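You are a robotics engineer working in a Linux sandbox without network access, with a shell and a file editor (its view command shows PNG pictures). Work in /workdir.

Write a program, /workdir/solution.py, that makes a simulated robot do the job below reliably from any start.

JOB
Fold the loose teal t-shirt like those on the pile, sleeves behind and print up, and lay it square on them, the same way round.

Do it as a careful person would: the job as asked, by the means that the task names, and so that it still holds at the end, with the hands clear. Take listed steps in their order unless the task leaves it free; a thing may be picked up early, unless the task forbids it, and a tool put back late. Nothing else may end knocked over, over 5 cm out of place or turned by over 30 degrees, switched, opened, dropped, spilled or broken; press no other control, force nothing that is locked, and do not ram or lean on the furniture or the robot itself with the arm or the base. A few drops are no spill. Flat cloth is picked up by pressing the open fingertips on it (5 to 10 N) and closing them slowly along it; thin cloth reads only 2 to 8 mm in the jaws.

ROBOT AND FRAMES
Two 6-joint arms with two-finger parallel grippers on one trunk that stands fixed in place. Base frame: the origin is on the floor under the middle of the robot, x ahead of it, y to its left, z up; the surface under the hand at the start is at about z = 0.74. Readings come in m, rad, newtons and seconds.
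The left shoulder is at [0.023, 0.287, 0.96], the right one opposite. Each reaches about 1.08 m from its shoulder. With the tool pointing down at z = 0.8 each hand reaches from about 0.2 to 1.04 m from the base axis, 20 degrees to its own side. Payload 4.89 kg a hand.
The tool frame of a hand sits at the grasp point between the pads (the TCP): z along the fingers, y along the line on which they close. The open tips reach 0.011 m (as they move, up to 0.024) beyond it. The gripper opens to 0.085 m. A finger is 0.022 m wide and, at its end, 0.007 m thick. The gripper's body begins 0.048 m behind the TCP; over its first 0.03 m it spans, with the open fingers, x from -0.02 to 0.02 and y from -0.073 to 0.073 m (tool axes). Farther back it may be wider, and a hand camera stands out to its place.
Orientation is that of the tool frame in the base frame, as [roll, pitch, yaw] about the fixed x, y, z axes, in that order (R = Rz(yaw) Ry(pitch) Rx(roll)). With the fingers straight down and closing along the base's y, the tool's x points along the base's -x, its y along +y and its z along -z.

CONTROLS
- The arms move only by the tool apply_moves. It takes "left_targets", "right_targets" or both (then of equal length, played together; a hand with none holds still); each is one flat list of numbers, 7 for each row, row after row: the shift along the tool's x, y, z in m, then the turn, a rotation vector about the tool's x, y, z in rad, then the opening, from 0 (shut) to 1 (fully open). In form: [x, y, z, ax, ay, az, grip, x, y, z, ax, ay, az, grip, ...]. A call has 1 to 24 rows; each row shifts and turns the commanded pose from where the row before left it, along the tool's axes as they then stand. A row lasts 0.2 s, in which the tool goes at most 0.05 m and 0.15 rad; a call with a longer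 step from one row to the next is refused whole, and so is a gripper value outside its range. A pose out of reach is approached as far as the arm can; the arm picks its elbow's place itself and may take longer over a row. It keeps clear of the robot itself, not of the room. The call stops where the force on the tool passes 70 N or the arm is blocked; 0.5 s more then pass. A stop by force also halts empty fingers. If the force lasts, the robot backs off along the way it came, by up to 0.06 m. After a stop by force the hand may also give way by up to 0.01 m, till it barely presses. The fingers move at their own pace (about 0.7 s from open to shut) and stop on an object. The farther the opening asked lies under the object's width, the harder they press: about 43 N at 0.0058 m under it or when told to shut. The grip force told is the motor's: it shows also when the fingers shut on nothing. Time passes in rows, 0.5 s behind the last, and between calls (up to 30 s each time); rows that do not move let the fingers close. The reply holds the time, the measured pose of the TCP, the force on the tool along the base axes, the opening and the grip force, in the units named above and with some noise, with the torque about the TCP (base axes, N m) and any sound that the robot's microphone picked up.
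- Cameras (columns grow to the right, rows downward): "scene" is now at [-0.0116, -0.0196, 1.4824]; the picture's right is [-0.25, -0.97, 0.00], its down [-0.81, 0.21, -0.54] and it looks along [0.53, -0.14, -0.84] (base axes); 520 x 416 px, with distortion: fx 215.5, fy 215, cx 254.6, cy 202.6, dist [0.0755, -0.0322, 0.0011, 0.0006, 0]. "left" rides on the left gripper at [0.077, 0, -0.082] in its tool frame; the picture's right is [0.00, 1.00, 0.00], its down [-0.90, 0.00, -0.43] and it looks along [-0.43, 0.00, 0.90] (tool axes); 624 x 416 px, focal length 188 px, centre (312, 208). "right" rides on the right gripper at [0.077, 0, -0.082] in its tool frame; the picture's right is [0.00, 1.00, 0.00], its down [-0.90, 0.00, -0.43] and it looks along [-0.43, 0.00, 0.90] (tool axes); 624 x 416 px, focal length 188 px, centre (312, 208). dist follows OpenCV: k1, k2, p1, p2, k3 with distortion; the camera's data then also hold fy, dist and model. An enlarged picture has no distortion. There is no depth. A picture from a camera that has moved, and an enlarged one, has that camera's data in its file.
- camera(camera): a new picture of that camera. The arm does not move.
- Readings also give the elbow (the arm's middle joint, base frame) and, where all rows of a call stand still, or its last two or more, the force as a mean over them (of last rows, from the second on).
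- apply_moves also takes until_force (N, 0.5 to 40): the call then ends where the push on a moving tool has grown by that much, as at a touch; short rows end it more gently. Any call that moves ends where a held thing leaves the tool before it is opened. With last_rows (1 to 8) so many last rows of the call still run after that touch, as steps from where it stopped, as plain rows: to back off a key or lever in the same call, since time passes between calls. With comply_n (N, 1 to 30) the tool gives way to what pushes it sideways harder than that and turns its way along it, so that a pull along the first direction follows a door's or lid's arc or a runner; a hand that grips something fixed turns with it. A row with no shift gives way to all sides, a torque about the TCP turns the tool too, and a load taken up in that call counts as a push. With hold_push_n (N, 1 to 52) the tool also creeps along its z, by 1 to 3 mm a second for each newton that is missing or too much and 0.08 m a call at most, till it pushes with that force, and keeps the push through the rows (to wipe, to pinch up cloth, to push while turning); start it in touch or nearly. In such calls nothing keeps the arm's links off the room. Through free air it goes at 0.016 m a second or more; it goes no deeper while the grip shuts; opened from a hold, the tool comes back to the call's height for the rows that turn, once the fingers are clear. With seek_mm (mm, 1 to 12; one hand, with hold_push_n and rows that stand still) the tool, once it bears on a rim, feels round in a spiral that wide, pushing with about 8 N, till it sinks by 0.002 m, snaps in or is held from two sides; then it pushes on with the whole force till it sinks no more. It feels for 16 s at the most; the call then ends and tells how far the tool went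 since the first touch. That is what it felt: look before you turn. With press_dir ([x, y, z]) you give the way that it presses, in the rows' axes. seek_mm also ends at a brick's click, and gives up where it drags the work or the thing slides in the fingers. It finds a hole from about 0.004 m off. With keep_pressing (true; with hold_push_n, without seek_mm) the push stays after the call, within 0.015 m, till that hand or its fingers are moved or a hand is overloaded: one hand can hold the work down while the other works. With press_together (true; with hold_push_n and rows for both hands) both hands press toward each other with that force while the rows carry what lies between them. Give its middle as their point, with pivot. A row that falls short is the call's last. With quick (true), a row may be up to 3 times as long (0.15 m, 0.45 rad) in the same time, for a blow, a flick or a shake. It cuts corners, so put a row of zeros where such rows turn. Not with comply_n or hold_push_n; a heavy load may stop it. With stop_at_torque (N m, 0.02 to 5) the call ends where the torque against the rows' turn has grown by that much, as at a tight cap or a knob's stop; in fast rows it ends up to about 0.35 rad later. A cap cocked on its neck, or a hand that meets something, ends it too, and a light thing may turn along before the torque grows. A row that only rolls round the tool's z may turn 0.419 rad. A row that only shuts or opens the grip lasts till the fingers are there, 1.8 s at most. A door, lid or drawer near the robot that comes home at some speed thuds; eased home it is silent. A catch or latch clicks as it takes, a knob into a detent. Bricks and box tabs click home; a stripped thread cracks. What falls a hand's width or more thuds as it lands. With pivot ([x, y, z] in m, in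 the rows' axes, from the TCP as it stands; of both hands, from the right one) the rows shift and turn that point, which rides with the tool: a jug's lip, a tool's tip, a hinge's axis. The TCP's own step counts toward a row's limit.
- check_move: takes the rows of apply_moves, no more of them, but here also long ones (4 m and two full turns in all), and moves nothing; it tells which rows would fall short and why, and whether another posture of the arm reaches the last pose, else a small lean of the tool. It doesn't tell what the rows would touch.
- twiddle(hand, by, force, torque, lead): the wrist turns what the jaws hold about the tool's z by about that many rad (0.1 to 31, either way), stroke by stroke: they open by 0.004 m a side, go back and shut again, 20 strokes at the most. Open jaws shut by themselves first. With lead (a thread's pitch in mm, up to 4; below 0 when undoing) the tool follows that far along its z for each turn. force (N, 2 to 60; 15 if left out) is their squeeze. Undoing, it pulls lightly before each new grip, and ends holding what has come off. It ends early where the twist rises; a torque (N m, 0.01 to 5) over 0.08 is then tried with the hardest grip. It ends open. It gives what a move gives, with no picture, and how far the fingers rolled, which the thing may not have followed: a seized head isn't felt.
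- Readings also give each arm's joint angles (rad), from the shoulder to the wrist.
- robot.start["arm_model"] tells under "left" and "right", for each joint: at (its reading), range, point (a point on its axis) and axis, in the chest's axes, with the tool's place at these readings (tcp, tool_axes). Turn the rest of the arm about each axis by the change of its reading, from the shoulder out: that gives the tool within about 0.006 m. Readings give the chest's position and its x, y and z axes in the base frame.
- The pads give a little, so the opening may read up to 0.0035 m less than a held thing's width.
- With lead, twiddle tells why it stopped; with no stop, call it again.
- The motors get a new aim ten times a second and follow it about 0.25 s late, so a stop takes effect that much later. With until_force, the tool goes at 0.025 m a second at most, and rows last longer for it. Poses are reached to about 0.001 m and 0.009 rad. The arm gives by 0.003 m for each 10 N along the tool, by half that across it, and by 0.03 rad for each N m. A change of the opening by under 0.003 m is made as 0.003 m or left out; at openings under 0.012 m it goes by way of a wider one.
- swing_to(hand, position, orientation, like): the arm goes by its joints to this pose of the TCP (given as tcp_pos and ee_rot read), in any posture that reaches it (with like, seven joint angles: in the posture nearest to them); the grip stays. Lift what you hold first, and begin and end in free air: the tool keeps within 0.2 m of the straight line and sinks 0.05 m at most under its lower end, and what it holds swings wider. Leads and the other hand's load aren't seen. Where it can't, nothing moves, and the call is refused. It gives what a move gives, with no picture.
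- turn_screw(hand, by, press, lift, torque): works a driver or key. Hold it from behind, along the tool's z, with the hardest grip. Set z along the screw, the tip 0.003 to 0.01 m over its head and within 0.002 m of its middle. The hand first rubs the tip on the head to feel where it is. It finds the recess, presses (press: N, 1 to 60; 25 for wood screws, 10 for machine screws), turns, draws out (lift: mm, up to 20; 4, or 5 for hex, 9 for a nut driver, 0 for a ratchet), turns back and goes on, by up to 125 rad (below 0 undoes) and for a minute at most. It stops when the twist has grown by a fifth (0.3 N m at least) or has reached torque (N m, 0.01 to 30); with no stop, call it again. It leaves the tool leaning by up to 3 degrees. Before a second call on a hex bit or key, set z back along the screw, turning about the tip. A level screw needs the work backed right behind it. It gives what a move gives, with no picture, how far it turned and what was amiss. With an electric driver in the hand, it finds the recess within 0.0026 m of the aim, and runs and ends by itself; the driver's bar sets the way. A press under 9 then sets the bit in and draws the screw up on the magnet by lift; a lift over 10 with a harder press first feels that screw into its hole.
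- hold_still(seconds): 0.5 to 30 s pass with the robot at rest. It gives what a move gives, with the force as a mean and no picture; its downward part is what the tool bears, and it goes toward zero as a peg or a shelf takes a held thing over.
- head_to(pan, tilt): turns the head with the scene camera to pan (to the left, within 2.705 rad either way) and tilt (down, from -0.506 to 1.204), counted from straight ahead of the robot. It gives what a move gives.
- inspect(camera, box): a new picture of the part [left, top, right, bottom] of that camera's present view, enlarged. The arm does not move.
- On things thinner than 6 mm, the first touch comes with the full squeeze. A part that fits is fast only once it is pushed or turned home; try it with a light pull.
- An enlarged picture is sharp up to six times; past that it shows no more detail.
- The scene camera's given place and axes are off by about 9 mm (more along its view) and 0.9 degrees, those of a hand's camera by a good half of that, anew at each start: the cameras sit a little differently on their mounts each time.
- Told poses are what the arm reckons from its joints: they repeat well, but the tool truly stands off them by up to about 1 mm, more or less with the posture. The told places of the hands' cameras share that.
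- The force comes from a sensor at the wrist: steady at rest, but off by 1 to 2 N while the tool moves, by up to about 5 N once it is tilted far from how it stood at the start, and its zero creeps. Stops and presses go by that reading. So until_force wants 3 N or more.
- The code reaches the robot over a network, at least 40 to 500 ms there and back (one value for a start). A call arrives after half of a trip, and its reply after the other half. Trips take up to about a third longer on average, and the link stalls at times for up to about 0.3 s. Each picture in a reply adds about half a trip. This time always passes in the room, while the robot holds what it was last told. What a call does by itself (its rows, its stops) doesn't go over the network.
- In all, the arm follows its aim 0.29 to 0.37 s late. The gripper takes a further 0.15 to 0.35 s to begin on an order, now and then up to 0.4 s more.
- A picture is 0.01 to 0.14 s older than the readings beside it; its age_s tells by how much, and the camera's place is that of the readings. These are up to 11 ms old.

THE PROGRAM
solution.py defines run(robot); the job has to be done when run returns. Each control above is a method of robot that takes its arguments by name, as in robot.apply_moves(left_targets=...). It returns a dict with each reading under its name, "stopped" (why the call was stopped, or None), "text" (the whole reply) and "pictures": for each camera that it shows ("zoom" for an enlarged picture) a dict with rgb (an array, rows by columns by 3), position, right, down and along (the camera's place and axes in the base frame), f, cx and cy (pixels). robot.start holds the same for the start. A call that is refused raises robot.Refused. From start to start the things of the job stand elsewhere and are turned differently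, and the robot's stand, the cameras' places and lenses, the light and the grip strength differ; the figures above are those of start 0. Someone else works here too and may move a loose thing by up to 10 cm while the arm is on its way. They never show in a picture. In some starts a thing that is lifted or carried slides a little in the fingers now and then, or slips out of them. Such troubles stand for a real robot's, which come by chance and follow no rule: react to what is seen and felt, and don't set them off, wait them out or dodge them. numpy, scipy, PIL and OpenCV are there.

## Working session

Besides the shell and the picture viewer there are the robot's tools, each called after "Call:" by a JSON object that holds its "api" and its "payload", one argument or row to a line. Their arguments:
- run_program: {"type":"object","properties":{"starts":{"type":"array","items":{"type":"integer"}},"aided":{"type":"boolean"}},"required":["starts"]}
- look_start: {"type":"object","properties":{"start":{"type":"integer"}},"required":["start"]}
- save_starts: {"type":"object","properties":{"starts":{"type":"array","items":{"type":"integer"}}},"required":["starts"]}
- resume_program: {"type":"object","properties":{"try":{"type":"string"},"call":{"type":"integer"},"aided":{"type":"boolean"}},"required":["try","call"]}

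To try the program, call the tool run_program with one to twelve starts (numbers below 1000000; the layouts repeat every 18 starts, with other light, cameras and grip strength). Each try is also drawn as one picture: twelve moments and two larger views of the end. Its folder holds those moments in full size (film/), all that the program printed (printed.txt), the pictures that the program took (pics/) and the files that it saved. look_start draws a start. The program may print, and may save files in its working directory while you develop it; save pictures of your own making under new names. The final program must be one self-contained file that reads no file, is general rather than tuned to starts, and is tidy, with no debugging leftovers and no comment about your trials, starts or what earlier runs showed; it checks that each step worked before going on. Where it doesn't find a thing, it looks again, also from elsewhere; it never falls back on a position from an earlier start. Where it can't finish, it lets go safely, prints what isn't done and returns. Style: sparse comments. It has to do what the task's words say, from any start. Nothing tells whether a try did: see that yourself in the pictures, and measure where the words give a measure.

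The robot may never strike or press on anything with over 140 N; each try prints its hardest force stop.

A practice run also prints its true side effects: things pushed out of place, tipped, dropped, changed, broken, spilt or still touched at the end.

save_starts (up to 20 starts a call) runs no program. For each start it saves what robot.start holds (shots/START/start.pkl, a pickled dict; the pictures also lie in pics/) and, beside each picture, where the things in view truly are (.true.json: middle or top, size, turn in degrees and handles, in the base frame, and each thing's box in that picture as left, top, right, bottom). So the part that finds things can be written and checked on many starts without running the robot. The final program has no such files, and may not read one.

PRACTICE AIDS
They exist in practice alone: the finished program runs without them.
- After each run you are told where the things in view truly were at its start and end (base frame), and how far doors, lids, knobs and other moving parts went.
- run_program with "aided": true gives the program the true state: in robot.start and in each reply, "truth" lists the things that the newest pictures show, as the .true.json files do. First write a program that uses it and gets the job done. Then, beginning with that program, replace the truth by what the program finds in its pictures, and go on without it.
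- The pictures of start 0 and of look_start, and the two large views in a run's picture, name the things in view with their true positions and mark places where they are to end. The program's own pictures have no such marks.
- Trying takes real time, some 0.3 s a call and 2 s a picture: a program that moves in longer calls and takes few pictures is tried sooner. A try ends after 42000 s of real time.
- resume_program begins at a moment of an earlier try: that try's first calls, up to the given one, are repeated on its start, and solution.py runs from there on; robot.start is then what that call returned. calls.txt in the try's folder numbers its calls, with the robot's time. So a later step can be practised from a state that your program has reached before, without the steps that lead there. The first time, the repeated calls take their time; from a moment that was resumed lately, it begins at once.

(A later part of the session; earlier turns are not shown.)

```bash
cd /workdir && md5sum solution.py exp/final_c.py && wc -l solution.py && ls && cat solution.py
```

```text
5825159a6f97926f45d1da9baa9477a9  solution.py
5825159a6f97926f45d1da9baa9477a9  exp/final_c.py
784 solution.py
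__pycache__
build.sh
exp
fin.py
kin.py
mkrel.py
mkres.py
mock.py
mock2.py
offl.py
pics
runs
rv.py
shots
solution.py
src
src_v10
src_v9
stages.py
start0
tools.py
tt.py
um.py
um2.py
um3.py
um4.py
v
vrel.py
vslip.py
vt1.py
vt2.py
vt3.py
vt4.py
vt5.py
vt6.py
vt7.py
vz.py
"""Folds the loose t-shirt and lays it on the pile.

The shirt lies print down. Both sides are folded over its back, then the hem up to the collar. One hand turns the
packet round on the table; both take it by its fold, let it hang and lay it print up on the pile.
"""
from collections import namedtuple

import cv2
import numpy as np
from scipy.optimize import least_squares
from scipy.spatial.transform import Rotation as Rot

SIDE = {"left": 1, "right": -1}
Z = np.array([0.0, 0.0, 1.0])
DOWN = Rot.from_matrix([[-1, 0, 0], [0, 1, 0], [0, 0, -1]])
OPEN = 0.085
GIVE = 0.0003  # m per N along the tool

CREASE = 0.099  # the side folds lie this far from the middle
SPREAD = 0.076  # and each hand this far, when both hold an end
BITE = 0.04  # of the packet's fold, gathered into the jaws
HALF_LENGTH = 0.122  # of a folded shirt
HANG = 2 * HALF_LENGTH - BITE + 0.005  # how far it hangs below the hands
LANDING = HALF_LENGTH + 0.055  # its end comes down this far beyond the pile's middle, so that it is drawn taut

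# Patterns in m: u runs toward the collar, v to the left; outlines go counter-clockwise, holes clockwise.
NECK = [(0.23, 0.085), (0.247, 0.058), (0.235, 0.03), (0.231, 0)]
FLAT_HALF = [(-0.25, 0.1815), (0.046, 0.1815), (0.028, 0.22), (0.13, 0.283), (0.202, 0.162)] + NECK
FOLDED_HALF = [(-0.25, CREASE - 0.011), (0.224, CREASE)] + NECK


def pattern(right, left):
    return [np.array([(u, -v) for u, v in right] + left[-2::-1])]


SHIRT = pattern(FLAT_HALF, FLAT_HALF)
HALF_FOLDED = pattern(FLAT_HALF, FOLDED_HALF)
STRIP = pattern(FOLDED_HALF, FOLDED_HALF)
PACKET = [np.array([(-1, -1), (1, -1), (1, 1), (-1, 1)]) * (HALF_LENGTH, CREASE)]
PILE = [np.array([(-0.108, -0.093), (-0.02, -0.103), (0.085, -0.102), (0.104, -0.08), (0.11, 0.08), (0.083, 0.097),
                  (-0.02, 0.097), (-0.104, 0.088), (-0.115, -0.02)]),
        np.array([(-0.099, -0.064), (-0.099, 0.075), (-0.028, 0.075), (-0.028, -0.064)])]
PRINT = [np.array([(-0.089, -0.071), (-0.089, 0.071), (-0.017, 0.071), (-0.017, -0.071)])]


class GiveUp(Exception):
    pass


def wrap(angle):
    return (angle + np.pi) % (2 * np.pi) - np.pi


def unit(vector):
    return vector / np.linalg.norm(vector)


class Frame:
    """A place and heading; called with (u, v, height) it gives the point in the base frame."""

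    def __init__(self, origin, angle):
        self.origin = np.array(origin, float)
        self.angle = wrap(angle)
        self.U = np.array([np.cos(angle), np.sin(angle), 0.0])
        self.V = np.cross(Z, self.U)

    def __call__(self, u, v, height=0.0):
        return self.origin + np.multiply.outer(u, self.U) + np.multiply.outer(v, self.V) + height * Z

    def local(self, points):
        return (np.asarray(points) - self.origin) @ np.stack([self.U, self.V], 1)

    def moved(self, u, v, turn=0.0, up=0.0):
        return Frame(self(u, v, up), self.angle + turn)

    def at_level(self, z):
        return self.moved(0, 0, up=z - self.origin[2])

    def toward(self, other, share):
        origin = self.origin + share * (other.origin - self.origin)
        return Frame(origin, self.angle + share * wrap(other.angle - self.angle))

    def distance(self, other):
        """About how far a point of a shirt moves from one frame to the other."""
        return np.hypot(*self.local(other.origin)) + 0.12 * abs(wrap(other.angle - self.angle))

    def tool(self, yaw=0.0, lean_u=0.0, lean_v=0.0):
        """Fingers down and closing along v at yaw 0; they lean toward +u and +v by the angles given."""
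        return (Rot.from_rotvec(-self.V * lean_u) * Rot.from_rotvec(self.U * lean_v)
                * Rot.from_rotvec(Z * (self.angle + yaw)) * DOWN)


class Pose(namedtuple("Pose", "tip rot width")):
    """A hand, placed by the point midway between its fingers' ends."""

    def tcp(self):
        return self.tip - self.rot.apply([0, 0, np.sqrt(0.0568 ** 2 - (self.width / 2 - 0.0054) ** 2) - 0.032])

    def toward(self, other, share):
        turn = Rot.from_rotvec(share * (self.rot.inv() * other.rot).as_rotvec())
        return Pose(self.tip + share * (other.tip - self.tip), self.rot * turn,
                    self.width + share * (other.width - self.width))

    def rows_to(self, other, stride):
        return max(np.linalg.norm(other.tcp() - self.tcp()) / stride, (self.rot.inv() * other.rot).magnitude() / 0.145)


def shifted(poses, by):
    """The poses moved by one vector, or by one for each hand."""
    return {hand: pose._replace(tip=pose.tip + (by[hand] if isinstance(by, dict) else by))
            for hand, pose in poses.items()}


def opened(poses, width):
    return {hand: pose._replace(width=width) for hand, pose in poses.items()}


def shoulder(hand):
    return np.array([0.06, 0.42 * SIDE[hand], 0.96])


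def links(hand, pose):
    """How much reach the arm has to spare, and its links as capsules (end, end, radius)."""
    side, base, tcp = SIDE[hand], shoulder(hand), pose.tcp()
    x, y, z = pose.rot.as_matrix().T
    wrist3 = tcp - 0.242 * z
    dx, dy, _ = wrist3 - base
    pan = np.arctan2(dy, dx) + side * np.arcsin(0.127 / max(np.hypot(dx, dy), 0.127))
    ahead = np.array([np.cos(pan), np.sin(pan), 0])
    out = side * np.cross(Z, ahead)
    across = unit(side * np.cross(z, out))
    wrist2 = wrist3 - 0.1 * across
    wrist1 = wrist2 + 0.127 * out
    span = np.linalg.norm(wrist1 - base)
    rise = (np.arctan2(wrist1[2] - base[2], (wrist1 - base) @ ahead)
            + np.arccos(np.clip((0.425 ** 2 + span ** 2 - 0.392 ** 2) / (0.85 * span), -1, 1)))
    elbow = base + 0.425 * (ahead * np.cos(rise) + Z * np.sin(rise))
    roll = wrap(np.arctan2(-y @ across, -x @ across) - 0.6) + 0.6
    knuckle = y * (0.02 + 0.4 * pose.width)
    spare = min(0.817 - span, span - 0.125, np.hypot(dx, dy) - 0.175, 0.1 * (3.0 - rise), 0.1 * (3.05 - roll))
    return spare, [(base - 0.138 * out, elbow - 0.138 * out, 0.095), (elbow, wrist1, 0.04), (wrist1, wrist2, 0.04),
                   (wrist2, wrist3, 0.043), (wrist3 - 0.02 * z, tcp - 0.09 * z, 0.04),
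                   (tcp + 0.077 * x - 0.095 * z, tcp + 0.04 * x - 0.11 * z, 0.025),
                   (tcp - 0.06 * z - knuckle, tcp - 0.06 * z + knuckle, 0.018)]


def clearance(left, right):
    (a0, a1, a_radius), (b0, b1, b_radius) = ([np.array(part) for part in zip(*arm)] for arm in (left, right))
    points = a0[:, None, None] + np.linspace(0, 1, 10)[:, None, None] * (a1 - a0)[:, None, None] - b0
    axes = b1 - b0
    along = np.clip((points * axes).sum(-1) / (axes * axes).sum(-1), 0, 1)
    return (np.linalg.norm(points - along[..., None] * axes, axis=-1).min(1) - a_radius[:, None] - b_radius).min()


def in_reach(hand, pose):
    """The pose, with the fingers leaning away from the shoulder if the arm is too short for it otherwise."""
    axis = unit(np.cross(pose.tip - shoulder(hand), Z))
    leaning = [pose._replace(rot=Rot.from_rotvec(axis * angle) * pose.rot) for angle in np.arange(0, 0.9, 0.04)]
    return next((p for p in leaning if links(hand, p)[0] > 0.008), pose)


def abreast(frame, u, height, width=0.0, leans=((0, 0), (0, 0)), spread=SPREAD):
    """Both hands side by side, closing along u, with their cameras outward."""
    return {hand: Pose(frame(u, side * spread, height), frame.tool(-side * np.pi / 2, *lean), width)
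            for (hand, side), lean in zip(SIDE.items(), leans)}


def best_leans(frame, u, height, wanted=0.0):
    """The leans nearest to the wanted one that keep the hands in reach and the arms apart, and how far they fail."""
    options = {hand: [] for hand in SIDE}
    for lean_u in np.radians(np.arange(-40, 71, 10)):
        for inward in np.radians(np.arange(0, 36, 7)):
            leans = (lean_u, -inward), (lean_u, inward)
            for (hand, pose), lean in zip(abreast(frame, u, height, 0.02, leans).items(), leans):
                spare, capsules = links(hand, pose)
                short = max(0, 0.012 - spare)
                options[hand].append((abs(lean_u - wanted) + 1.5 * inward + 200 * short, short, lean, capsules))
    pairs = []
    for left in sorted(options["left"])[:20]:
        for right in sorted(options["right"])[:20]:
            tight = max(0, 0.03 - clearance(left[3], right[3]))
            pairs.append((left[0] + right[0] + 200 * tight, (left[2], right[2]), left[1] + right[1] + tight))
    _, leans, short = min(pairs)
    return np.array(leans), short


class Arms:
    def __init__(self, robot):
        self.robot, self.state = robot, robot.start
        self.aim = {hand: self.measured(hand, min(OPEN, self.width(hand))) for hand in SIDE}

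    def width(self, hand):
        return self.state[hand + "_gripper_width"]

    def push(self, hand):
        return self.state[hand + "_ft_force"][2]

    def measured(self, hand, width):
        at_origin = Pose(np.zeros(3), Rot.from_euler("xyz", self.state[hand + "_ee_rot"]), width)
        return at_origin._replace(tip=self.state[hand + "_tcp_pos"] - at_origin.tcp())

    def rows(self, steps, stride):
        """The steps cut into rows that are short enough, each with the number of its step."""
        rows, now = [], self.aim
        for number, step in steps:
            count = 1 + int(max(now[hand].rows_to(pose, stride) for hand, pose in step.items()))
            for share in np.arange(1, count + 1) / count:
                rows.append((number, {**now, **{hand: now[hand].toward(pose, share) for hand, pose in step.items()}}))
            now = rows[-1][1]
        return rows

    def send(self, hands, rows, options):
        targets = {}
        for hand in hands:
            numbers, poses = [], [self.aim[hand]] + [row[hand] for _, row in rows]
            for before, pose in zip(poses, poses[1:]):
                back = before.rot.inv()
                numbers += [*back.apply(pose.tcp() - before.tcp()), *(back * pose.rot).as_rotvec(),
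                            np.clip(pose.width / OPEN, 0, 1)]
            targets[hand + "_targets"] = [float(x) for x in numbers]
        self.state = self.robot.apply_moves(**targets, **options)
        self.aim = {**self.aim, **{hand: rows[-1][1][hand] for hand in hands}}

    def move(self, *steps, stride=0.046, watched=0, exact=True, **options):
        """Goes through the steps, each a dict of poses by hand; unless `exact`, only as far as the arms can.

        If cloth slips out in one of the first `watched` steps, it ends there and gives that step's number."""
        hands = {hand for step in steps for hand in step}
        rows, detours = self.rows(enumerate(steps), stride), 0
        while rows:
            sent, rows = rows[:24], rows[24:]
            self.send(hands, sent, options)
            stopped = self.state["stopped"]

            def miss(row):
                return max(self.measured(hand, row[hand].width).rows_to(row[hand], 0.03) for hand in hands)

            if not stopped and not options and miss(self.aim) < 0.45:
                continue
            last = int(np.argmin([miss(row) for _, row in sent])) if stopped or not options else -1
            self.aim = {**self.aim, **{hand: self.measured(hand, sent[last][1][hand].width) for hand in hands}}
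            slipped = stopped and "left the tool" in stopped
            if slipped and sent[last][0] < watched:
                return sent[last][0]
            detours += not options
            if stopped and not slipped or detours > 4:
                if exact:
                    raise GiveUp(f"an arm can't go on ({stopped or 'out of reach'})")
                break
            rows = self.rows((sent[last + 2:] if not options else []) + rows, stride)
        return None

    def touch(self, hand, pose, depth):
        """Lowers the hand from the pose till it meets cloth; gives that height."""
        self.move({hand: pose})
        self.move(shifted({hand: pose}, -depth * Z), stride=0.002, exact=False, until_force=3)
        found, level = self.state["stopped"], self.aim[hand].tip[2]
        self.move({hand: pose})
        return level if found else None

    def press(self, steps, force):
        """Goes down through the steps; gives the shift that each hand needs to press with at least this force."""
        free = {hand: self.push(hand) for hand in steps[-1]}
        self.move(*steps)
        felt = {hand: self.push(hand) - free[hand] for hand in free}
        return {hand: -Z * GIVE * np.clip(np.clip(f, force, 2.3 * force) - f, -6, 6) for hand, f in felt.items()}


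class View:
    """A picture with its camera, which is corrected by the mounting error in `mounts`."""

    def __init__(self, picture, name, mounts):
        self.picture, self.name, self.mounts = picture, name, mounts
        self.axes = np.array([picture["right"], picture["down"], picture["along"]], float).T
        self.focal = np.array([picture["f"], picture.get("fy", picture["f"])], float)
        self.centre = np.array([picture["cx"], picture["cy"]], float)
        self.dist = np.array(picture.get("dist", [0] * 5), float)
        rgb = cv2.GaussianBlur(picture["rgb"].astype(np.float32), (0, 0), 0.7) + 1
        self.colours = np.dstack([rgb[..., 0], rgb[..., 1:].mean(-1)])
        if name in SIDE:
            self.colours[int(self.centre[1] + 0.075 * self.focal[1]):] = np.nan  # the fingers show below this row

    def camera(self):
        error = self.mounts[self.name]
        return self.picture["position"] + self.axes @ error[:3], self.axes @ Rot.from_rotvec(error[3:]).as_matrix()

    def rays(self, points):
        place, axes = self.camera()
        d = (points - place) @ axes
        return d / np.where(d[..., 2:] > 0.02, d[..., 2:], np.nan)

    def on_plane(self, rays, z):
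        place, axes = self.camera()
        d = rays @ axes.T
        return place + d * (z - place[2]) / d[..., 2:]

    def sample(self, points):
        """Red and blue-green at a grid of points; NaN where they aren't seen."""
        x, y, _ = np.moveaxis(self.rays(points), -1, 0)
        k1, k2, p1, p2, k3 = self.dist
        r2 = np.where(x * x + y * y < 4, x * x + y * y, np.nan)
        gain = 1 + r2 * (k1 + r2 * (k2 + r2 * k3))
        bent = np.dstack([x * gain + 2 * p1 * x * y + p2 * (r2 + 2 * x * x),
                          y * gain + 2 * p2 * x * y + p1 * (r2 + 2 * y * y)])
        pixels = np.nan_to_num(bent * self.focal + self.centre - 0.5, nan=-9).astype(np.float32)
        return cv2.remap(self.colours, pixels, None, cv2.INTER_LINEAR, borderValue=(np.nan, np.nan))


def tealness(colours):
    return np.log(colours[..., 1] / colours[..., 0])


def paint(shape, us, vs):
    """The shape as a mask over the grid us x vs."""
    step = us[1] - us[0]
< truncated lines 357-562 >
...lf.find("the loose shirt", SHIRT, level)
            self.pile = self.find("the pile", PILE, level + 0.06, (self.table, SHIRT))
            if abs(self.table.angle) > 1:
                raise GiveUp("the shirt's collar doesn't point away from the robot")
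            self.hover(self.table(-0.13, 0), 0.15, 0.3, 0)
            felt = self.arms.touch("left", Pose(self.table(-0.13, 0.07, 0.025), self.table.tool(), 0.035), 0.046)
            level = felt - 0.0022 if felt else level
            views = (self.look_down(self.table(-0.13, 0), 0.15, 0.3, 0)
                     + self.look_down(self.table.origin, 0.2, 0.18, np.pi / 2))
            self.hover(self.table.origin, 0.15, 0.22, 0)
            views += self.look_down(self.table.origin)
            rough = search(views[-2:], SHIRT, self.table.at_level(level + 0.003), turn=0.3)
            if rough:
                frame, share = fit(views, border(SHIRT), rough, (0.025, 0.012, 0.005), calibrate=True)
                if share > 0.7:
                    self.table = frame.at_level(level)
                    return
            self.mounts.update({hand: np.zeros(6) for hand in SIDE})
        raise GiveUp("the shirt doesn't lie flat")

    def release(self, hands):
        poses = opened({hand: self.arms.aim[hand] for hand in hands}, 0.035)
        self.arms.move(*[poses] * 3, shifted(poses, 0.02 * Z), shifted(poses, 0.1 * Z), exact=False)
        self.way = []

    def put_back(self):
        """Lays what the hands hold back where it came from and lifts them clear."""
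        if self.way:
            self.arms.move(*self.way[:0:-1], shifted(self.way[0], 0.005 * Z), exact=False)
        self.release(self.way[0] if self.way else SIDE)

    def pinch(self, seen, closing, force, least):
        """Presses the open fingers on the cloth and closes them along the poses; lets go if they get too little."""
        descent = [shifted(closing[0], height * Z) for height in (0.12, 0.08, 0.045, 0.02, 0.008, 0.003, 0)]
        self.arms.move(*descent[:2])
        if self.unmoved(seen):
            deeper = self.arms.press(descent[2:], force)
            self.arms.move(*[shifted(poses, deeper) for poses in closing[1:] + closing[-1:]])
            if all(self.arms.width(hand) > least for hand in closing[0]):
                self.way = [{hand: self.arms.aim[hand] for hand in closing[0]}]
                return True
        self.release(closing[0])
        return False

    def carry(self, steps, watched):
        """If cloth slips out in the first `watched` steps, the rest is put back, and it gives False."""
        lost = self.arms.move(*steps, watched=watched)
        self.way += steps[:lost]
        held = lost is None and (watched < len(steps) or all(self.arms.width(hand) > 0.002 for hand in steps[0]))
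        if not held:
            self.put_back()
        return held

    def fold(self, seen, grabs, force, rows):
        """Pinches the cloth with the inner finger at each start, takes it over in an arc and strokes it flat."""
        closing, arc, leaving = [{} for _ in range(9)], [{} for _ in range(rows)], [{} for _ in range(8)]
        for hand, (start, end, rot, opening, sweep, rise) in grabs.items():
            way, radius = unit((end - start) * (1, 1, 0)), np.linalg.norm(end - start) / 2
            for step, width in zip(closing, np.linspace(opening, 0, 9)):
                step[hand] = Pose(start - way * width / 2, rot, width)
            last = Pose(end, in_reach(hand, Pose(end + sweep * way + 0.08 * Z, rot, 0)).rot, 0)
            for step, share in zip(arc, np.arange(1, rows + 1) / rows):
                tip = (start + way * radius * (1 - np.cos(np.pi * share))
                       + Z * (0.85 * radius * np.sin(np.pi * share) + (end - start)[2] * share + 0.001 * (1 - share)))
                step[hand] = Pose(tip, rot, 0).toward(last._replace(tip=tip), min(1, 1.3 * share))
            for step, share, up in zip(leaving, (0, 0, 0, 0.25, 0.5, 0.75, 1, 1), [0] * 7 + [0.09]):
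                step[hand] = Pose(end + share * (sweep * way + rise * Z) + up * Z, last.rot, 0.025)
        done = self.pinch(seen, closing, force, 0.0015) and self.carry(arc, 0.7 * rows)
        if done:
            self.way = []
            self.arms.move(*leaving)
        return done

    def fold_side(self, seen, side, shapes):
        far, near = list(SIDE)[::side]
        for attempt in range(5):
            frame = seen.frame
            if (side * seen.cloth[:, 1]).max() < CREASE + 0.025:
                return seen
            if attempt == 4:
                break
            apart = {far: Pose(frame(0.12, side * 0.17, 0.19), frame.tool(), 0.035),
                     near: Pose(frame(-0.19, -side * 0.1, 0.19), frame.tool(), 0.035)}
            self.arms.move(apart)
            self.fold(seen, side_grabs(seen, side), 3, 12)
            self.arms.move(apart)
            seen = self.locate("the shirt", shapes, frame)
        raise GiveUp("a side of the shirt still sticks out")

    def fold_hem(self, seen):
        for _ in range(3):
            frame = seen.frame
            grabs = {hand: Grab(frame(-0.222, side * SPREAD, 0.001), frame(0.204, side * SPREAD, 0.018),
                                frame.tool(-side * np.pi / 2), opening=0.037, sweep=0.045, rise=0.022)
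                     for hand, side in SIDE.items()}
            if self.fold(seen, grabs, 5, 16):
                return self.locate("the folded shirt", [PACKET], frame.moved(HALF_LENGTH, 0), 0.012)
            seen = self.locate("the shirt", [STRIP], frame)
        raise GiveUp("the hem isn't folded up")

    def turn_round(self, seen):
        """Presses the open right hand on the packet and turns it till its fold points away from the robot."""
        goal = self.table.moved(-0.065, 0, np.pi)
        for _ in range(4):
            turn = wrap(goal.angle - seen.frame.angle + 1.5) - 1.5
            if abs(turn) < 0.45 and np.linalg.norm(seen.frame.origin - goal.origin) < 0.06:
                return seen
            frame = seen.frame
            steps = [{"right": in_reach("right", Pose(frame.toward(goal, share)(0, 0, 0.006),
                                                      self.table.tool((share - 0.5) * 1.04 * turn), OPEN))}
                     for share in np.linspace(0, 1, 25)]
            self.arms.move({"left": Pose(self.table(0, 0.32, 0.2), self.table.tool(-np.pi / 2), OPEN),
                            **shifted(steps[0], 0.1 * Z)})
            if self.unmoved(seen):
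                self.arms.move(*[shifted(steps[0], height * Z) for height in (0.035, 0.018, 0.008, 0.003, 0)])
                self.arms.move(*steps[:1] * 3, hold_push_n=10)
                sunk = (self.arms.aim["right"].tip - steps[0]["right"].tip) * Z
                self.arms.move(*[shifted(step, sunk) for step in steps[1:]], hold_push_n=10)
                frame = goal.moved(0, 0, -0.06 * turn)
            self.arms.move(shifted({"right": self.arms.aim["right"]}, 0.08 * Z),
                           {"right": Pose(frame(0, 0, 0.2) - 0.1 * self.table.V, self.table.tool(), OPEN)})
            seen = self.locate("the folded shirt", [PACKET], frame, 0.012)
        raise GiveUp("the folded shirt doesn't turn round")

    def look_at_pile(self):
        pose = Pose(self.pile(0, 0.06, 0.25), self.pile.tool(np.pi / 2), OPEN)
        self.arms.move({"right": in_reach("right", pose)}, exact=False)
        return self.look("right")

    def survey_pile(self, seen):
        """Measures the top shirt of the pile from above and feels for its height."""
        felt, loose = None, (seen.frame, PACKET)
        for _ in range(5):
            views = self.look_at_pile()
            rough = search(views, PILE, self.pile, avoid=loose)
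            frame, share = fit(views, border(PILE), rough) if rough else (None, 0)
            if share < 0.4:
                self.pile = self.find("the pile", PILE, self.pile.origin[2], loose)
                continue
            before, self.pile = self.pile, frame
            if felt and before.distance(frame) < 0.03:
                if abs(frame.angle) > 1.2:
                    raise GiveUp("the collars on the pile don't point away from the robot")
                return
            if not felt:
                felt = self.arms.touch("right", Pose(frame(0.03, 0, 0.04), frame.tool(np.pi / 2), 0), 0.08)
                self.pile = frame.at_level(felt + 0.001) if felt else frame
        raise GiveUp("the pile isn't to be seen")

    def pile_unmoved(self):
        """Looks past the hanging packet at the pile's print; if that lies elsewhere now, it notes where."""
        views, outline = self.look(*SIDE), border(PILE[1:])
        found, share = fit(views, outline, self.pile)
        if share > 0.7 and found.distance(self.pile) < 0.025:
            return True
        rough = search(views, PILE, self.pile, turn=0.6)
        found, better = fit(views, outline, rough) if rough else (None, 0)
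        if better < max(0.7, share) or found.distance(self.pile) < 0.025:
            return True
        self.pile = found
        return False

    def pick_up(self, seen):
        """Gathers the packet's fold into both hands and lets it hang; gives their frame and leans, or None."""
        edge = seen.frame.moved(-HALF_LENGTH, 0, np.pi)
        closing = []
        for width in np.linspace(BITE + 0.012, 0, 9):
            tilt = np.arcsin(0.005 / max(width + 0.007, 0.018))  # one finger runs on the table, the other on the cloth
            closing.append(abreast(edge, width / 2 * np.cos(tilt) - BITE, (0.007 + width / 2) * np.sin(tilt) - 0.0005,
                                   width, [(-tilt, 0)] * 2))
        above = edge.moved(-BITE - 0.85 * HANG, 0).at_level(self.pile.origin[2] + HANG + 0.03)
        leans, _ = best_leans(above, 0, 0)
        lift = [abreast(edge, -BITE - 0.85 * HANG * (1 - np.cos(share * np.pi / 2)),
                        0.004 + HANG * np.sin(share * np.pi / 2) + 0.015 * share, 0,
                        (1 - share) * np.array([-tilt, 0]) + share * leans) for share in np.arange(1, 11) / 10]
        lift += [abreast(edge, -BITE - 0.85 * HANG, HANG + 0.05, 0, leans), abreast(above, 0, 0, 0, leans)]
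        self.arms.move(shifted(closing[0], 0.22 * Z - 0.05 * edge.U))
        return (above, leans) if self.pinch(seen, closing, 7, 0.0055) and self.carry(lift, len(lift)) else None

    def bring_over(self, here, leans):
        """Takes the hanging packet to the pile's far edge; gives how far out it hangs and the leans, or None."""
        for _ in range(4):
            farthest, short = LANDING, 0
            for _ in range(4):
                farthest -= 1.4 * short
                there, short = best_leans(self.pile, farthest, HANG + 0.02, 0.3)
                if short < 0.004:
                    break
            over = self.pile.moved(farthest, 0, up=HANG + 0.03)
            midway, _ = best_leans(here.toward(over, 0.5), 0, 0)
            steps = [abreast(here.toward(over, share), 0, 0, 0, blend([leans, midway, there], share))
                     for share in 0.5 - 0.5 * np.cos(np.linspace(0, np.pi, 17)[1:])]
            if not self.carry(steps, len(steps)):
                return None
            if self.pile_unmoved():
                return farthest, there
            here, leans = over, there
        raise GiveUp("the pile doesn't stay in its place")

    def lay_down(self, farthest, first):
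        """Lowers the packet onto the pile toward the robot, lets go and strokes its fold flat."""
        pile, end = self.pile, BITE - HALF_LENGTH - 0.002
        midway, last, away = (best_leans(pile, u, height, 0.26)[0]
                              for u, height in ((0.035, HANG / 2 + 0.04), (end, 0.018), (end - 0.035, 0.025)))
        steps, shares = [], np.arange(15) / 14
        if farthest < HALF_LENGTH + 0.01:  # a swing takes the hanging end farther out than the hands can go
            back = min(0.096, 1.6 * (HALF_LENGTH + 0.03 - farthest))
            steps = [abreast(pile, farthest - share * back, HANG + 0.03, 0, first) for share in (0.5, 1, 0.5, 0)]
            shares = np.r_[0.18, 0.4, shares[7:]]
        steps += [abreast(pile, min(farthest, np.interp(share, (0, 1), (LANDING, end))),
                          np.interp(share, (0, 1), (HANG + 0.01, 0.018)) + 0.025 * np.sin(np.pi * share), 0,
                          blend([first, midway, last], share)) for share in shares]
        self.arms.move(*steps, stride=0.0495, exact=False)
        if max(pose.tip[2] for pose in self.arms.aim.values()) > pile.origin[2] + 0.06:
            raise GiveUp("the hands can't get down to the pile")
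        self.way = []
        self.arms.move(*[opened(shifted(self.arms.aim, 0.003 * Z - 0.005 * pile.U), 0.03)] * 3, exact=False)
        stroke = []
        for share in np.arange(1, 6) / 5:
            leans = blend([last, away], min(1, 1.5 * share))
            step = abreast(pile, end - 0.005 - 0.05 * share, 0.024 - 0.015 * np.sin(leans[:, 0].min()), 0.03, leans)
            if share < 0.5 or clearance(*(links(*item)[1] for item in step.items())) > 0.022:
                stroke.append(step)
        self.arms.move(*stroke, exact=False)
        clear = shifted(self.arms.aim, 0.06 * Z + 0.01 * pile.U)
        aside = in_reach("left", Pose(pile(end + 0.03, 0.4, 0.16), pile.tool(-np.pi / 2), OPEN))
        self.arms.move(clear, {"left": clear["left"]._replace(tip=pile(end + 0.03, 0.25, 0.1))}, {"left": aside},
                       exact=False)

    def put_on_pile(self, seen):
        for _ in range(4):
            self.survey_pile(seen)
            lifted = self.pick_up(seen)
            brought = lifted and self.bring_over(*lifted)
            if brought:
                return self.lay_down(*brought)
            seen = self.turn_round(self.locate("the folded shirt", [PACKET], seen.frame, 0.012))
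        raise GiveUp("the folded shirt doesn't stay in the hands")

    def check(self):
        """Looks whether the print lies square on top of the pile, and whether cloth sticks out."""
        views, top = self.look_at_pile(), self.pile.moved(0, 0, up=0.025)
        found, share = fit(views, border(PRINT), top, (0.025, 0.01))
        if share < 0.5 or np.abs(top.local(found(*PRINT[0].T)) - PRINT[0]).max() > 0.025:
            raise GiveUp("the print doesn't lie square on the pile")
        if (np.abs(silhouette(views, top)) > (HALF_LENGTH + 0.025, CREASE + 0.033)).any():
            raise GiveUp("the shirt sticks out from the pile")

    def do(self):
        self.survey()
        seen = self.locate("the shirt", [SHIRT], self.table)
        seen = self.fold_side(seen, 1, [SHIRT, HALF_FOLDED])
        seen = self.fold_side(seen, -1, [HALF_FOLDED, STRIP])
        self.put_on_pile(self.turn_round(self.fold_hem(seen)))
        self.check()


def run(robot):
    job = Job(robot)
    try:
        job.do()
    except (GiveUp, robot.Refused) as reason:
        print(f"Not done: {reason}.")
        job.put_back()
```

Call:
{"api": "run_program", "payload": {
  "starts": [216,1237,2451,3603,4817,5982,7101,8344,9565,10782,22013,33150]
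}}

```text
start 216: the program ran to its end; ended at 176 s after 86 calls; force stops 0; side effects: none; picture: runs/031_start216/film.png
truly, at the start (base frame, m): teal recital t-shirt middle [0.651, -0.127, 0.742], its own corners (two of the hem, then the upper outer ends) [[0.408, -0.332, 0.742], [0.376, 0.032, 0.743], [0.753, 0.157, 0.743], [0.801, -0.39, 0.743]], the middle of its top edge [0.874, -0.108, 0.742], 100% lying open; folded recital t-shirt middle [0.595, -0.554, 0.792], turned -96.0 degrees; folded recital t-shirt middle [0.596, -0.565, 0.771], turned -95.0 degrees; folded recital t-shirt middle [0.602, -0.562, 0.75], turned -98.0 degrees
truly, at the end (base frame, m): teal recital t-shirt middle [0.588, -0.554, 0.814], its own corners (two of the hem, then the upper outer ends) [[0.702, -0.526, 0.809], [0.698, -0.621, 0.807], [0.648, -0.527, 0.818], [0.621, -0.598, 0.813]], the middle of its top edge [0.711, -0.577, 0.803], 28% lying open; folded recital t-shirt middle [0.595, -0.554, 0.792], turned -96.0 degrees; folded recital t-shirt middle [0.596, -0.565, 0.771], turned -95.0 degrees; folded recital t-shirt middle [0.602, -0.562, 0.75], turned -98.0 degrees

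start 1237: the program ran to its end; ended at 172 s after 86 calls; force stops 0; side effects: none; picture: runs/031_start1237/film.png
truly, at the start (base frame, m): teal recital t-shirt middle [0.601, -0.009, 0.742], its own corners (two of the hem, then the upper outer ends) [[0.363, -0.219, 0.742], [0.323, 0.143, 0.742], [0.696, 0.278, 0.743], [0.758, -0.268, 0.743]], the middle of its top edge [0.824, 0.016, 0.742], 100% lying open; folded recital t-shirt middle [0.471, -0.506, 0.792], turned -91.0 degrees; folded recital t-shirt middle [0.474, -0.513, 0.771], turned -90.0 degrees; folded recital t-shirt middle [0.479, -0.509, 0.75], turned -93.0 degrees
truly, at the end (base frame, m): teal recital t-shirt middle [0.469, -0.502, 0.814], its own corners (two of the hem, then the upper outer ends) [[0.588, -0.454, 0.811], [0.586, -0.557, 0.808], [0.507, -0.447, 0.821], [0.516, -0.543, 0.818]], the middle of its top edge [0.591, -0.502, 0.805], 27% lying open; folded recital t-shirt middle [0.471, -0.506, 0.792], turned -91.0 degrees; folded recital t-shirt middle [0.474, -0.513, 0.771], turned -90.0 degrees; folded recital t-shirt middle [0.479, -0.509, 0.75], turned -93.0 degrees

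start 2451: the program ran to its end; ended at 149 s after 87 calls; force stops 0; side effects: none; picture: runs/031_start2451/film.png
truly, at the start (base frame, m): teal recital t-shirt middle [0.518, -0.027, 0.742], its own corners (two of the hem, then the upper outer ends) [[0.266, -0.219, 0.742], [0.252, 0.146, 0.743], [0.634, 0.252, 0.743], [0.655, -0.296, 0.743]], the middle of its top edge [0.742, -0.018, 0.742], 100% lying open; folded recital t-shirt middle [0.389, -0.459, 0.792], turned -91.0 degrees; folded recital t-shirt middle [0.392, -0.465, 0.771], turned -90.0 degrees; folded recital t-shirt middle [0.396, -0.461, 0.75], turned -92.0 degrees
truly, at the end (base frame, m): teal recital t-shirt middle [0.376, -0.464, 0.815], its own corners (two of the hem, then the upper outer ends) [[0.494, -0.443, 0.809], [0.484, -0.507, 0.811], [0.403, -0.415, 0.815], [0.398, -0.517, 0.815]], the middle of its top edge [0.502, -0.468, 0.804], 26% lying open; folded recital t-shirt middle [0.389, -0.459, 0.792], turned -91.0 degrees; folded recital t-shirt middle [0.392, -0.465, 0.771], turned -90.0 degrees; folded recital t-shirt middle [0.396, -0.461, 0.75], turned -92.0 degrees

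start 3603: the program ran to its end; ended at 140 s after 87 calls; force stops 0; side effects: none; picture: runs/031_start3603/film.png
truly, at the start (base frame, m): teal recital t-shirt middle [0.518, -0.027, 0.742], its own corners (two of the hem, then the upper outer ends) [[0.266, -0.219, 0.742], [0.252, 0.146, 0.743], [0.634, 0.252, 0.743], [0.655, -0.296, 0.743]], the middle of its top edge [0.742, -0.018, 0.742], 100% lying open; folded recital t-shirt middle [0.389, -0.459, 0.792], turned -91.0 degrees; folded recital t-shirt middle [0.392, -0.465, 0.771], turned -90.0 degrees; folded recital t-shirt middle [0.396, -0.461, 0.75], turned -92.0 degrees
truly, at the end (base frame, m): teal recital t-shirt middle [0.381, -0.462, 0.815], its own corners (two of the hem, then the upper outer ends) [[0.498, -0.419, 0.807], [0.489, -0.507, 0.807], [0.424, -0.42, 0.815], [0.416, -0.523, 0.814]], the middle of its top edge [0.506, -0.463, 0.803], 26% lying open; folded recital t-shirt middle [0.389, -0.459, 0.792], turned -91.0 degrees; folded recital t-shirt middle [0.392, -0.465, 0.771], turned -90.0 degrees; folded recital t-shirt middle [0.396, -0.461, 0.75], turned -92.0 degrees

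start 4817: the program ran to its end; ended at 156 s after 86 calls; force stops 0; side effects: none; picture: runs/031_start4817/film.png
truly, at the start (base frame, m): teal recital t-shirt middle [0.548, 0.122, 0.742], its own corners (two of the hem, then the upper outer ends) [[0.366, -0.138, 0.742], [0.242, 0.205, 0.743], [0.574, 0.423, 0.743], [0.761, -0.093, 0.743]], the middle of its top edge [0.759, 0.198, 0.742], 100% lying open; folded recital t-shirt middle [0.423, -0.293, 0.792], turned -73.0 degrees; folded recital t-shirt middle [0.43, -0.295, 0.771], turned -72.0 degrees; folded recital t-shirt middle [0.433, -0.285, 0.75], turned -75.0 degrees
truly, at the end (base frame, m): teal recital t-shirt middle [0.412, -0.295, 0.814], its own corners (two of the hem, then the upper outer ends) [[0.516, -0.227, 0.807], [0.527, -0.306, 0.806], [0.428, -0.238, 0.816], [0.463, -0.334, 0.822]], the middle of its top edge [0.529, -0.261, 0.804], 27% lying open; folded recital t-shirt middle [0.423, -0.293, 0.792], turned -73.0 degrees; folded recital t-shirt middle [0.43, -0.295, 0.771], turned -72.0 degrees; folded recital t-shirt middle [0.433, -0.285, 0.75], turned -75.0 degrees

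start 5982: the program ran to its end; ended at 180 s after 89 calls; force stops 0; side effects: none; picture: runs/031_start5982/film.png
truly, at the start (base frame, m): teal recital t-shirt middle [0.549, 0.077, 0.742], its own corners (two of the hem, then the upper outer ends) [[0.283, -0.097, 0.742], [0.296, 0.268, 0.743], [0.685, 0.347, 0.743], [0.667, -0.202, 0.743]], the middle of its top edge [0.773, 0.069, 0.742], 100% lying open; folded recital t-shirt middle [0.482, -0.454, 0.792], turned -120.0 degrees; folded recital t-shirt middle [0.48, -0.457, 0.771], turned -119.0 degrees; folded recital t-shirt middle [0.488, -0.455, 0.75], turned -122.0 degrees
truly, at the end (base frame, m): teal recital t-shirt middle [0.472, -0.446, 0.816], its own corners (two of the hem, then the upper outer ends) [[0.594, -0.478, 0.811], [0.551, -0.54, 0.811], [0.522, -0.405, 0.816], [0.485, -0.507, 0.824]], the middle of its top edge [0.58, -0.5, 0.808], 26% lying open; folded recital t-shirt middle [0.482, -0.454, 0.792], turned -120.0 degrees; folded recital t-shirt middle [0.48, -0.457, 0.771], turned -119.0 degrees; folded recital t-shirt middle [0.488, -0.455, 0.75], turned -122.0 degrees

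start 7101: the program ran to its end; ended at 147 s after 86 calls; force stops 0; side effects: none; picture: runs/031_start7101/film.png
truly, at the start (base frame, m): teal recital t-shirt middle [0.577, 0.083, 0.742], its own corners (two of the hem, then the upper outer ends) [[0.305, -0.08, 0.742], [0.331, 0.284, 0.743], [0.723, 0.348, 0.743], [0.684, -0.199, 0.743]], the middle of its top edge [0.8, 0.067, 0.742], 100% lying open; folded recital t-shirt middle [0.486, -0.416, 0.792], turned -108.0 degrees; folded recital t-shirt middle [0.486, -0.427, 0.771], turned -107.0 degrees; folded recital t-shirt middle [0.493, -0.421, 0.75], turned -110.0 degrees
truly, at the end (base frame, m): teal recital t-shirt middle [0.482, -0.413, 0.814], its own corners (two of the hem, then the upper outer ends) [[0.6, -0.407, 0.81], [0.559, -0.505, 0.808], [0.549, -0.402, 0.822], [0.514, -0.476, 0.812]], the middle of its top edge [0.604, -0.443, 0.8], 28% lying open; folded recital t-shirt middle [0.486, -0.416, 0.792], turned -108.0 degrees; folded recital t-shirt middle [0.486, -0.427, 0.771], turned -107.0 degrees; folded recital t-shirt middle [0.493, -0.421, 0.75], turned -110.0 degrees

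start 8344: the program ran to its end; ended at 175 s after 86 calls; force stops 0; side effects: none; picture: runs/031_start8344/film.png
truly, at the start (base frame, m): teal recital t-shirt middle [0.521, 0.0, 0.742], its own corners (two of the hem, then the upper outer ends) [[0.244, -0.154, 0.742], [0.282, 0.209, 0.743], [0.676, 0.26, 0.743], [0.618, -0.286, 0.743]], the middle of its top edge [0.744, -0.023, 0.742], 100% lying open; folded recital t-shirt middle [0.414, -0.474, 0.792], turned -86.0 degrees; folded recital t-shirt middle [0.42, -0.476, 0.771], turned -85.0 degrees; folded recital t-shirt middle [0.425, -0.472, 0.75], turned -88.0 degrees
truly, at the end (base frame, m): teal recital t-shirt middle [0.402, -0.472, 0.814], its own corners (two of the hem, then the upper outer ends) [[0.517, -0.421, 0.81], [0.531, -0.52, 0.81], [0.438, -0.414, 0.817], [0.442, -0.521, 0.814]], the middle of its top edge [0.524, -0.458, 0.808], 27% lying open; folded recital t-shirt middle [0.414, -0.474, 0.792], turned -86.0 degrees; folded recital t-shirt middle [0.42, -0.476, 0.771], turned -85.0 degrees; folded recital t-shirt middle [0.425, -0.472, 0.75], turned -88.0 degrees

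start 9565: the program ran to its end; ended at 173 s after 87 calls; force stops 0; side effects: none; picture: runs/031_start9565/film.png
truly, at the start (base frame, m): teal recital t-shirt middle [0.627, -0.046, 0.742], its own corners (two of the hem, then the upper outer ends) [[0.353, -0.206, 0.742], [0.383, 0.158, 0.743], [0.776, 0.217, 0.743], [0.73, -0.33, 0.743]], the middle of its top edge [0.85, -0.064, 0.742], 100% lying open; folded recital t-shirt middle [0.493, -0.503, 0.792], turned -67.0 degrees; folded recital t-shirt middle [0.499, -0.509, 0.771], turned -66.0 degrees; folded recital t-shirt middle [0.502, -0.5, 0.75], turned -69.0 degrees
truly, at the end (base frame, m): teal recital t-shirt middle [0.482, -0.507, 0.814], its own corners (two of the hem, then the upper outer ends) [[0.553, -0.433, 0.821], [0.614, -0.525, 0.807], [0.516, -0.45, 0.819], [0.541, -0.535, 0.817]], the middle of its top edge [0.599, -0.463, 0.804], 28% lying open; folded recital t-shirt middle [0.493, -0.503, 0.792], turned -67.0 degrees; folded recital t-shirt middle [0.499, -0.509, 0.771], turned -66.0 degrees; folded recital t-shirt middle [0.502, -0.5, 0.75], turned -69.0 degrees

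start 10782: the program ran to its end; ended at 166 s after 86 calls; force stops 0; side effects: none; picture: runs/031_start10782/film.png
truly, at the start (base frame, m): teal recital t-shirt middle [0.651, -0.127, 0.742], its own corners (two of the hem, then the upper outer ends) [[0.408, -0.331, 0.742], [0.376, 0.032, 0.743], [0.753, 0.158, 0.743], [0.801, -0.389, 0.743]], the middle of its top edge [0.874, -0.107, 0.742], 100% lying open; folded recital t-shirt middle [0.595, -0.554, 0.792], turned -96.0 degrees; folded recital t-shirt middle [0.597, -0.565, 0.771], turned -95.0 degrees; folded recital t-shirt middle [0.603, -0.562, 0.75], turned -98.0 degrees
truly, at the end (base frame, m): teal recital t-shirt middle [0.593, -0.552, 0.815], its own corners (two of the hem, then the upper outer ends) [[0.717, -0.528, 0.809], [0.704, -0.623, 0.809], [0.636, -0.505, 0.818], [0.629, -0.608, 0.814]], the middle of its top edge [0.715, -0.578, 0.805], 27% lying open; folded recital t-shirt middle [0.596, -0.554, 0.792], turned -96.0 degrees; folded recital t-shirt middle [0.598, -0.565, 0.771], turned -95.0 degrees; folded recital t-shirt middle [0.603, -0.562, 0.75], turned -98.0 degrees

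start 22013: the program ran to its end; ended at 161 s after 86 calls; force stops 0; side effects: none; picture: runs/031_start22013/film.png
truly, at the start (base frame, m): teal recital t-shirt middle [0.554, 0.126, 0.742], its own corners (two of the hem, then the upper outer ends) [[0.33, -0.1, 0.742], [0.266, 0.26, 0.742], [0.631, 0.418, 0.743], [0.727, -0.122, 0.743]], the middle of its top edge [0.774, 0.165, 0.742], 100% lying open; folded recital t-shirt middle [0.536, -0.353, 0.792], turned -84.0 degrees; folded recital t-shirt middle [0.543, -0.354, 0.771], turned -83.0 degrees; folded recital t-shirt middle [0.548, -0.349, 0.75], turned -85.0 degrees
truly, at the end (base frame, m): teal recital t-shirt middle [0.53, -0.357, 0.815], its own corners (two of the hem, then the upper outer ends) [[0.653, -0.297, 0.804], [0.64, -0.386, 0.81], [0.553, -0.303, 0.816], [0.567, -0.409, 0.817]], the middle of its top edge [0.655, -0.356, 0.803], 27% lying open; folded recital t-shirt middle [0.536, -0.353, 0.792], turned -84.0 degrees; folded recital t-shirt middle [0.543, -0.354, 0.771], turned -83.0 degrees; folded recital t-shirt middle [0.548, -0.349, 0.75], turned -85.0 degrees

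start 33150: the program ran to its end; ended at 151 s after 87 calls; force stops 0; side effects: none; picture: runs/031_start33150/film.png
truly, at the start (base frame, m): teal recital t-shirt middle [0.583, -0.043, 0.742], its own corners (two of the hem, then the upper outer ends) [[0.332, -0.236, 0.742], [0.316, 0.128, 0.743], [0.698, 0.237, 0.743], [0.722, -0.311, 0.743]], the middle of its top edge [0.807, -0.033, 0.742], 100% lying open; folded recital t-shirt middle [0.51, -0.444, 0.792], turned -69.0 degrees; folded recital t-shirt middle [0.516, -0.449, 0.771], turned -68.0 degrees; folded recital t-shirt middle [0.52, -0.439, 0.75], turned -71.0 degrees
truly, at the end (base frame, m): teal recital t-shirt middle [0.508, -0.442, 0.814], its own corners (two of the hem, then the upper outer ends) [[0.601, -0.367, 0.813], [0.645, -0.462, 0.808], [0.52, -0.372, 0.816], [0.562, -0.475, 0.815]], the middle of its top edge [0.621, -0.389, 0.807], 28% lying open; folded recital t-shirt middle [0.51, -0.444, 0.792], turned -69.0 degrees; folded recital t-shirt middle [0.516, -0.449, 0.771], turned -68.0 degrees; folded recital t-shirt middle [0.52, -0.439, 0.75], turned -71.0 degrees
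```

```bash
cd /workdir && cat fin.py && cat tt.py && for d in runs/031_*; do echo "$d: $(cat $d/printed.txt | head -5)"; done; python3 fin.py 031; ls runs/031_start216 runs/031_start216/film
```

```text
"""top views of the first and the last picture of the pile, in the true pile's frame"""
import sys
from tools import *
def true_pile(s):
    t=json.load(open(f'shots/{s%18}/pics/000_scene.true.json'))['things'][1:]
    return t
def box(im,hu,hv,half,res,col):
    cv2.rectangle(im,(int((half[1]-hv)/res),int((half[0]-hu)/res)),(int((half[1]+hv)/res),int((half[0]+hu)/res)),col,1); return im
if __name__=='__main__':
    runs=sorted(sum([glob.glob(f'runs/{p}*') for p in sys.argv[1:]],[])); ims=[]
    for r in runs:
        r=os.path.basename(r); s=int(r.split('start')[1].split('_')[0]); c,a=pileframe(s)
        p=load(pics(r)[nth(r,'right',-1)]); half=(.16,.16); res=.0007
        im=np.ascontiguousarray(bright(ortho(p,c,a,half,.814,res),1.5))
        box(im,.122,.1075,half,res,(255,255,0)); box(im,.137,.1225,half,res,(255,0,0))
        ims.append(label(im,s))
    save('v/a.png',montage(ims,4))
import sys,re
from tools import *
for l in open(sys.argv[1]):
    n=[float(x) for x in re.findall(r'-?\d+\.?\d*',l)]; s=int(n[0]); P=np.array(n[1:]).reshape(-1,3); c,a=pileframe(s)
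    R=np.array([[np.cos(a),-np.sin(a)],[np.sin(a),np.cos(a)]]); L=(P[:,:2]-c)@R*1000
    f=lambda p:'(%4.0f,%4.0f)'%tuple(p)
    ax=L[5]-L[0]
    print(s,s%18,'mid',f(L[0]),'neck',f(L[5]),'hem',f(L[1]),f(L[2]),'sleeves',f(L[3]),f(L[4]),'axis %.1f'%np.degrees(np.arctan2(ax[1],ax[0])))
runs/031_start10782: 
runs/031_start1237: 
runs/031_start216: 
runs/031_start22013: 
runs/031_start2451: 
runs/031_start33150: 
runs/031_start3603: 
runs/031_start4817: 
runs/031_start5982: 
runs/031_start7101: 
runs/031_start8344: 
runs/031_start9565: 
runs/031_start216:
calls.txt
film
film.png
pics
printed.txt
solution.py

runs/031_start216/film:
00_0s.png
01_1s.png
02_24s.png
03_38s.png
04_50s.png
05_70s.png
06_83s.png
07_104s.png
08_123s.png
09_138s.png
10_166s.png
11_176s.png
```

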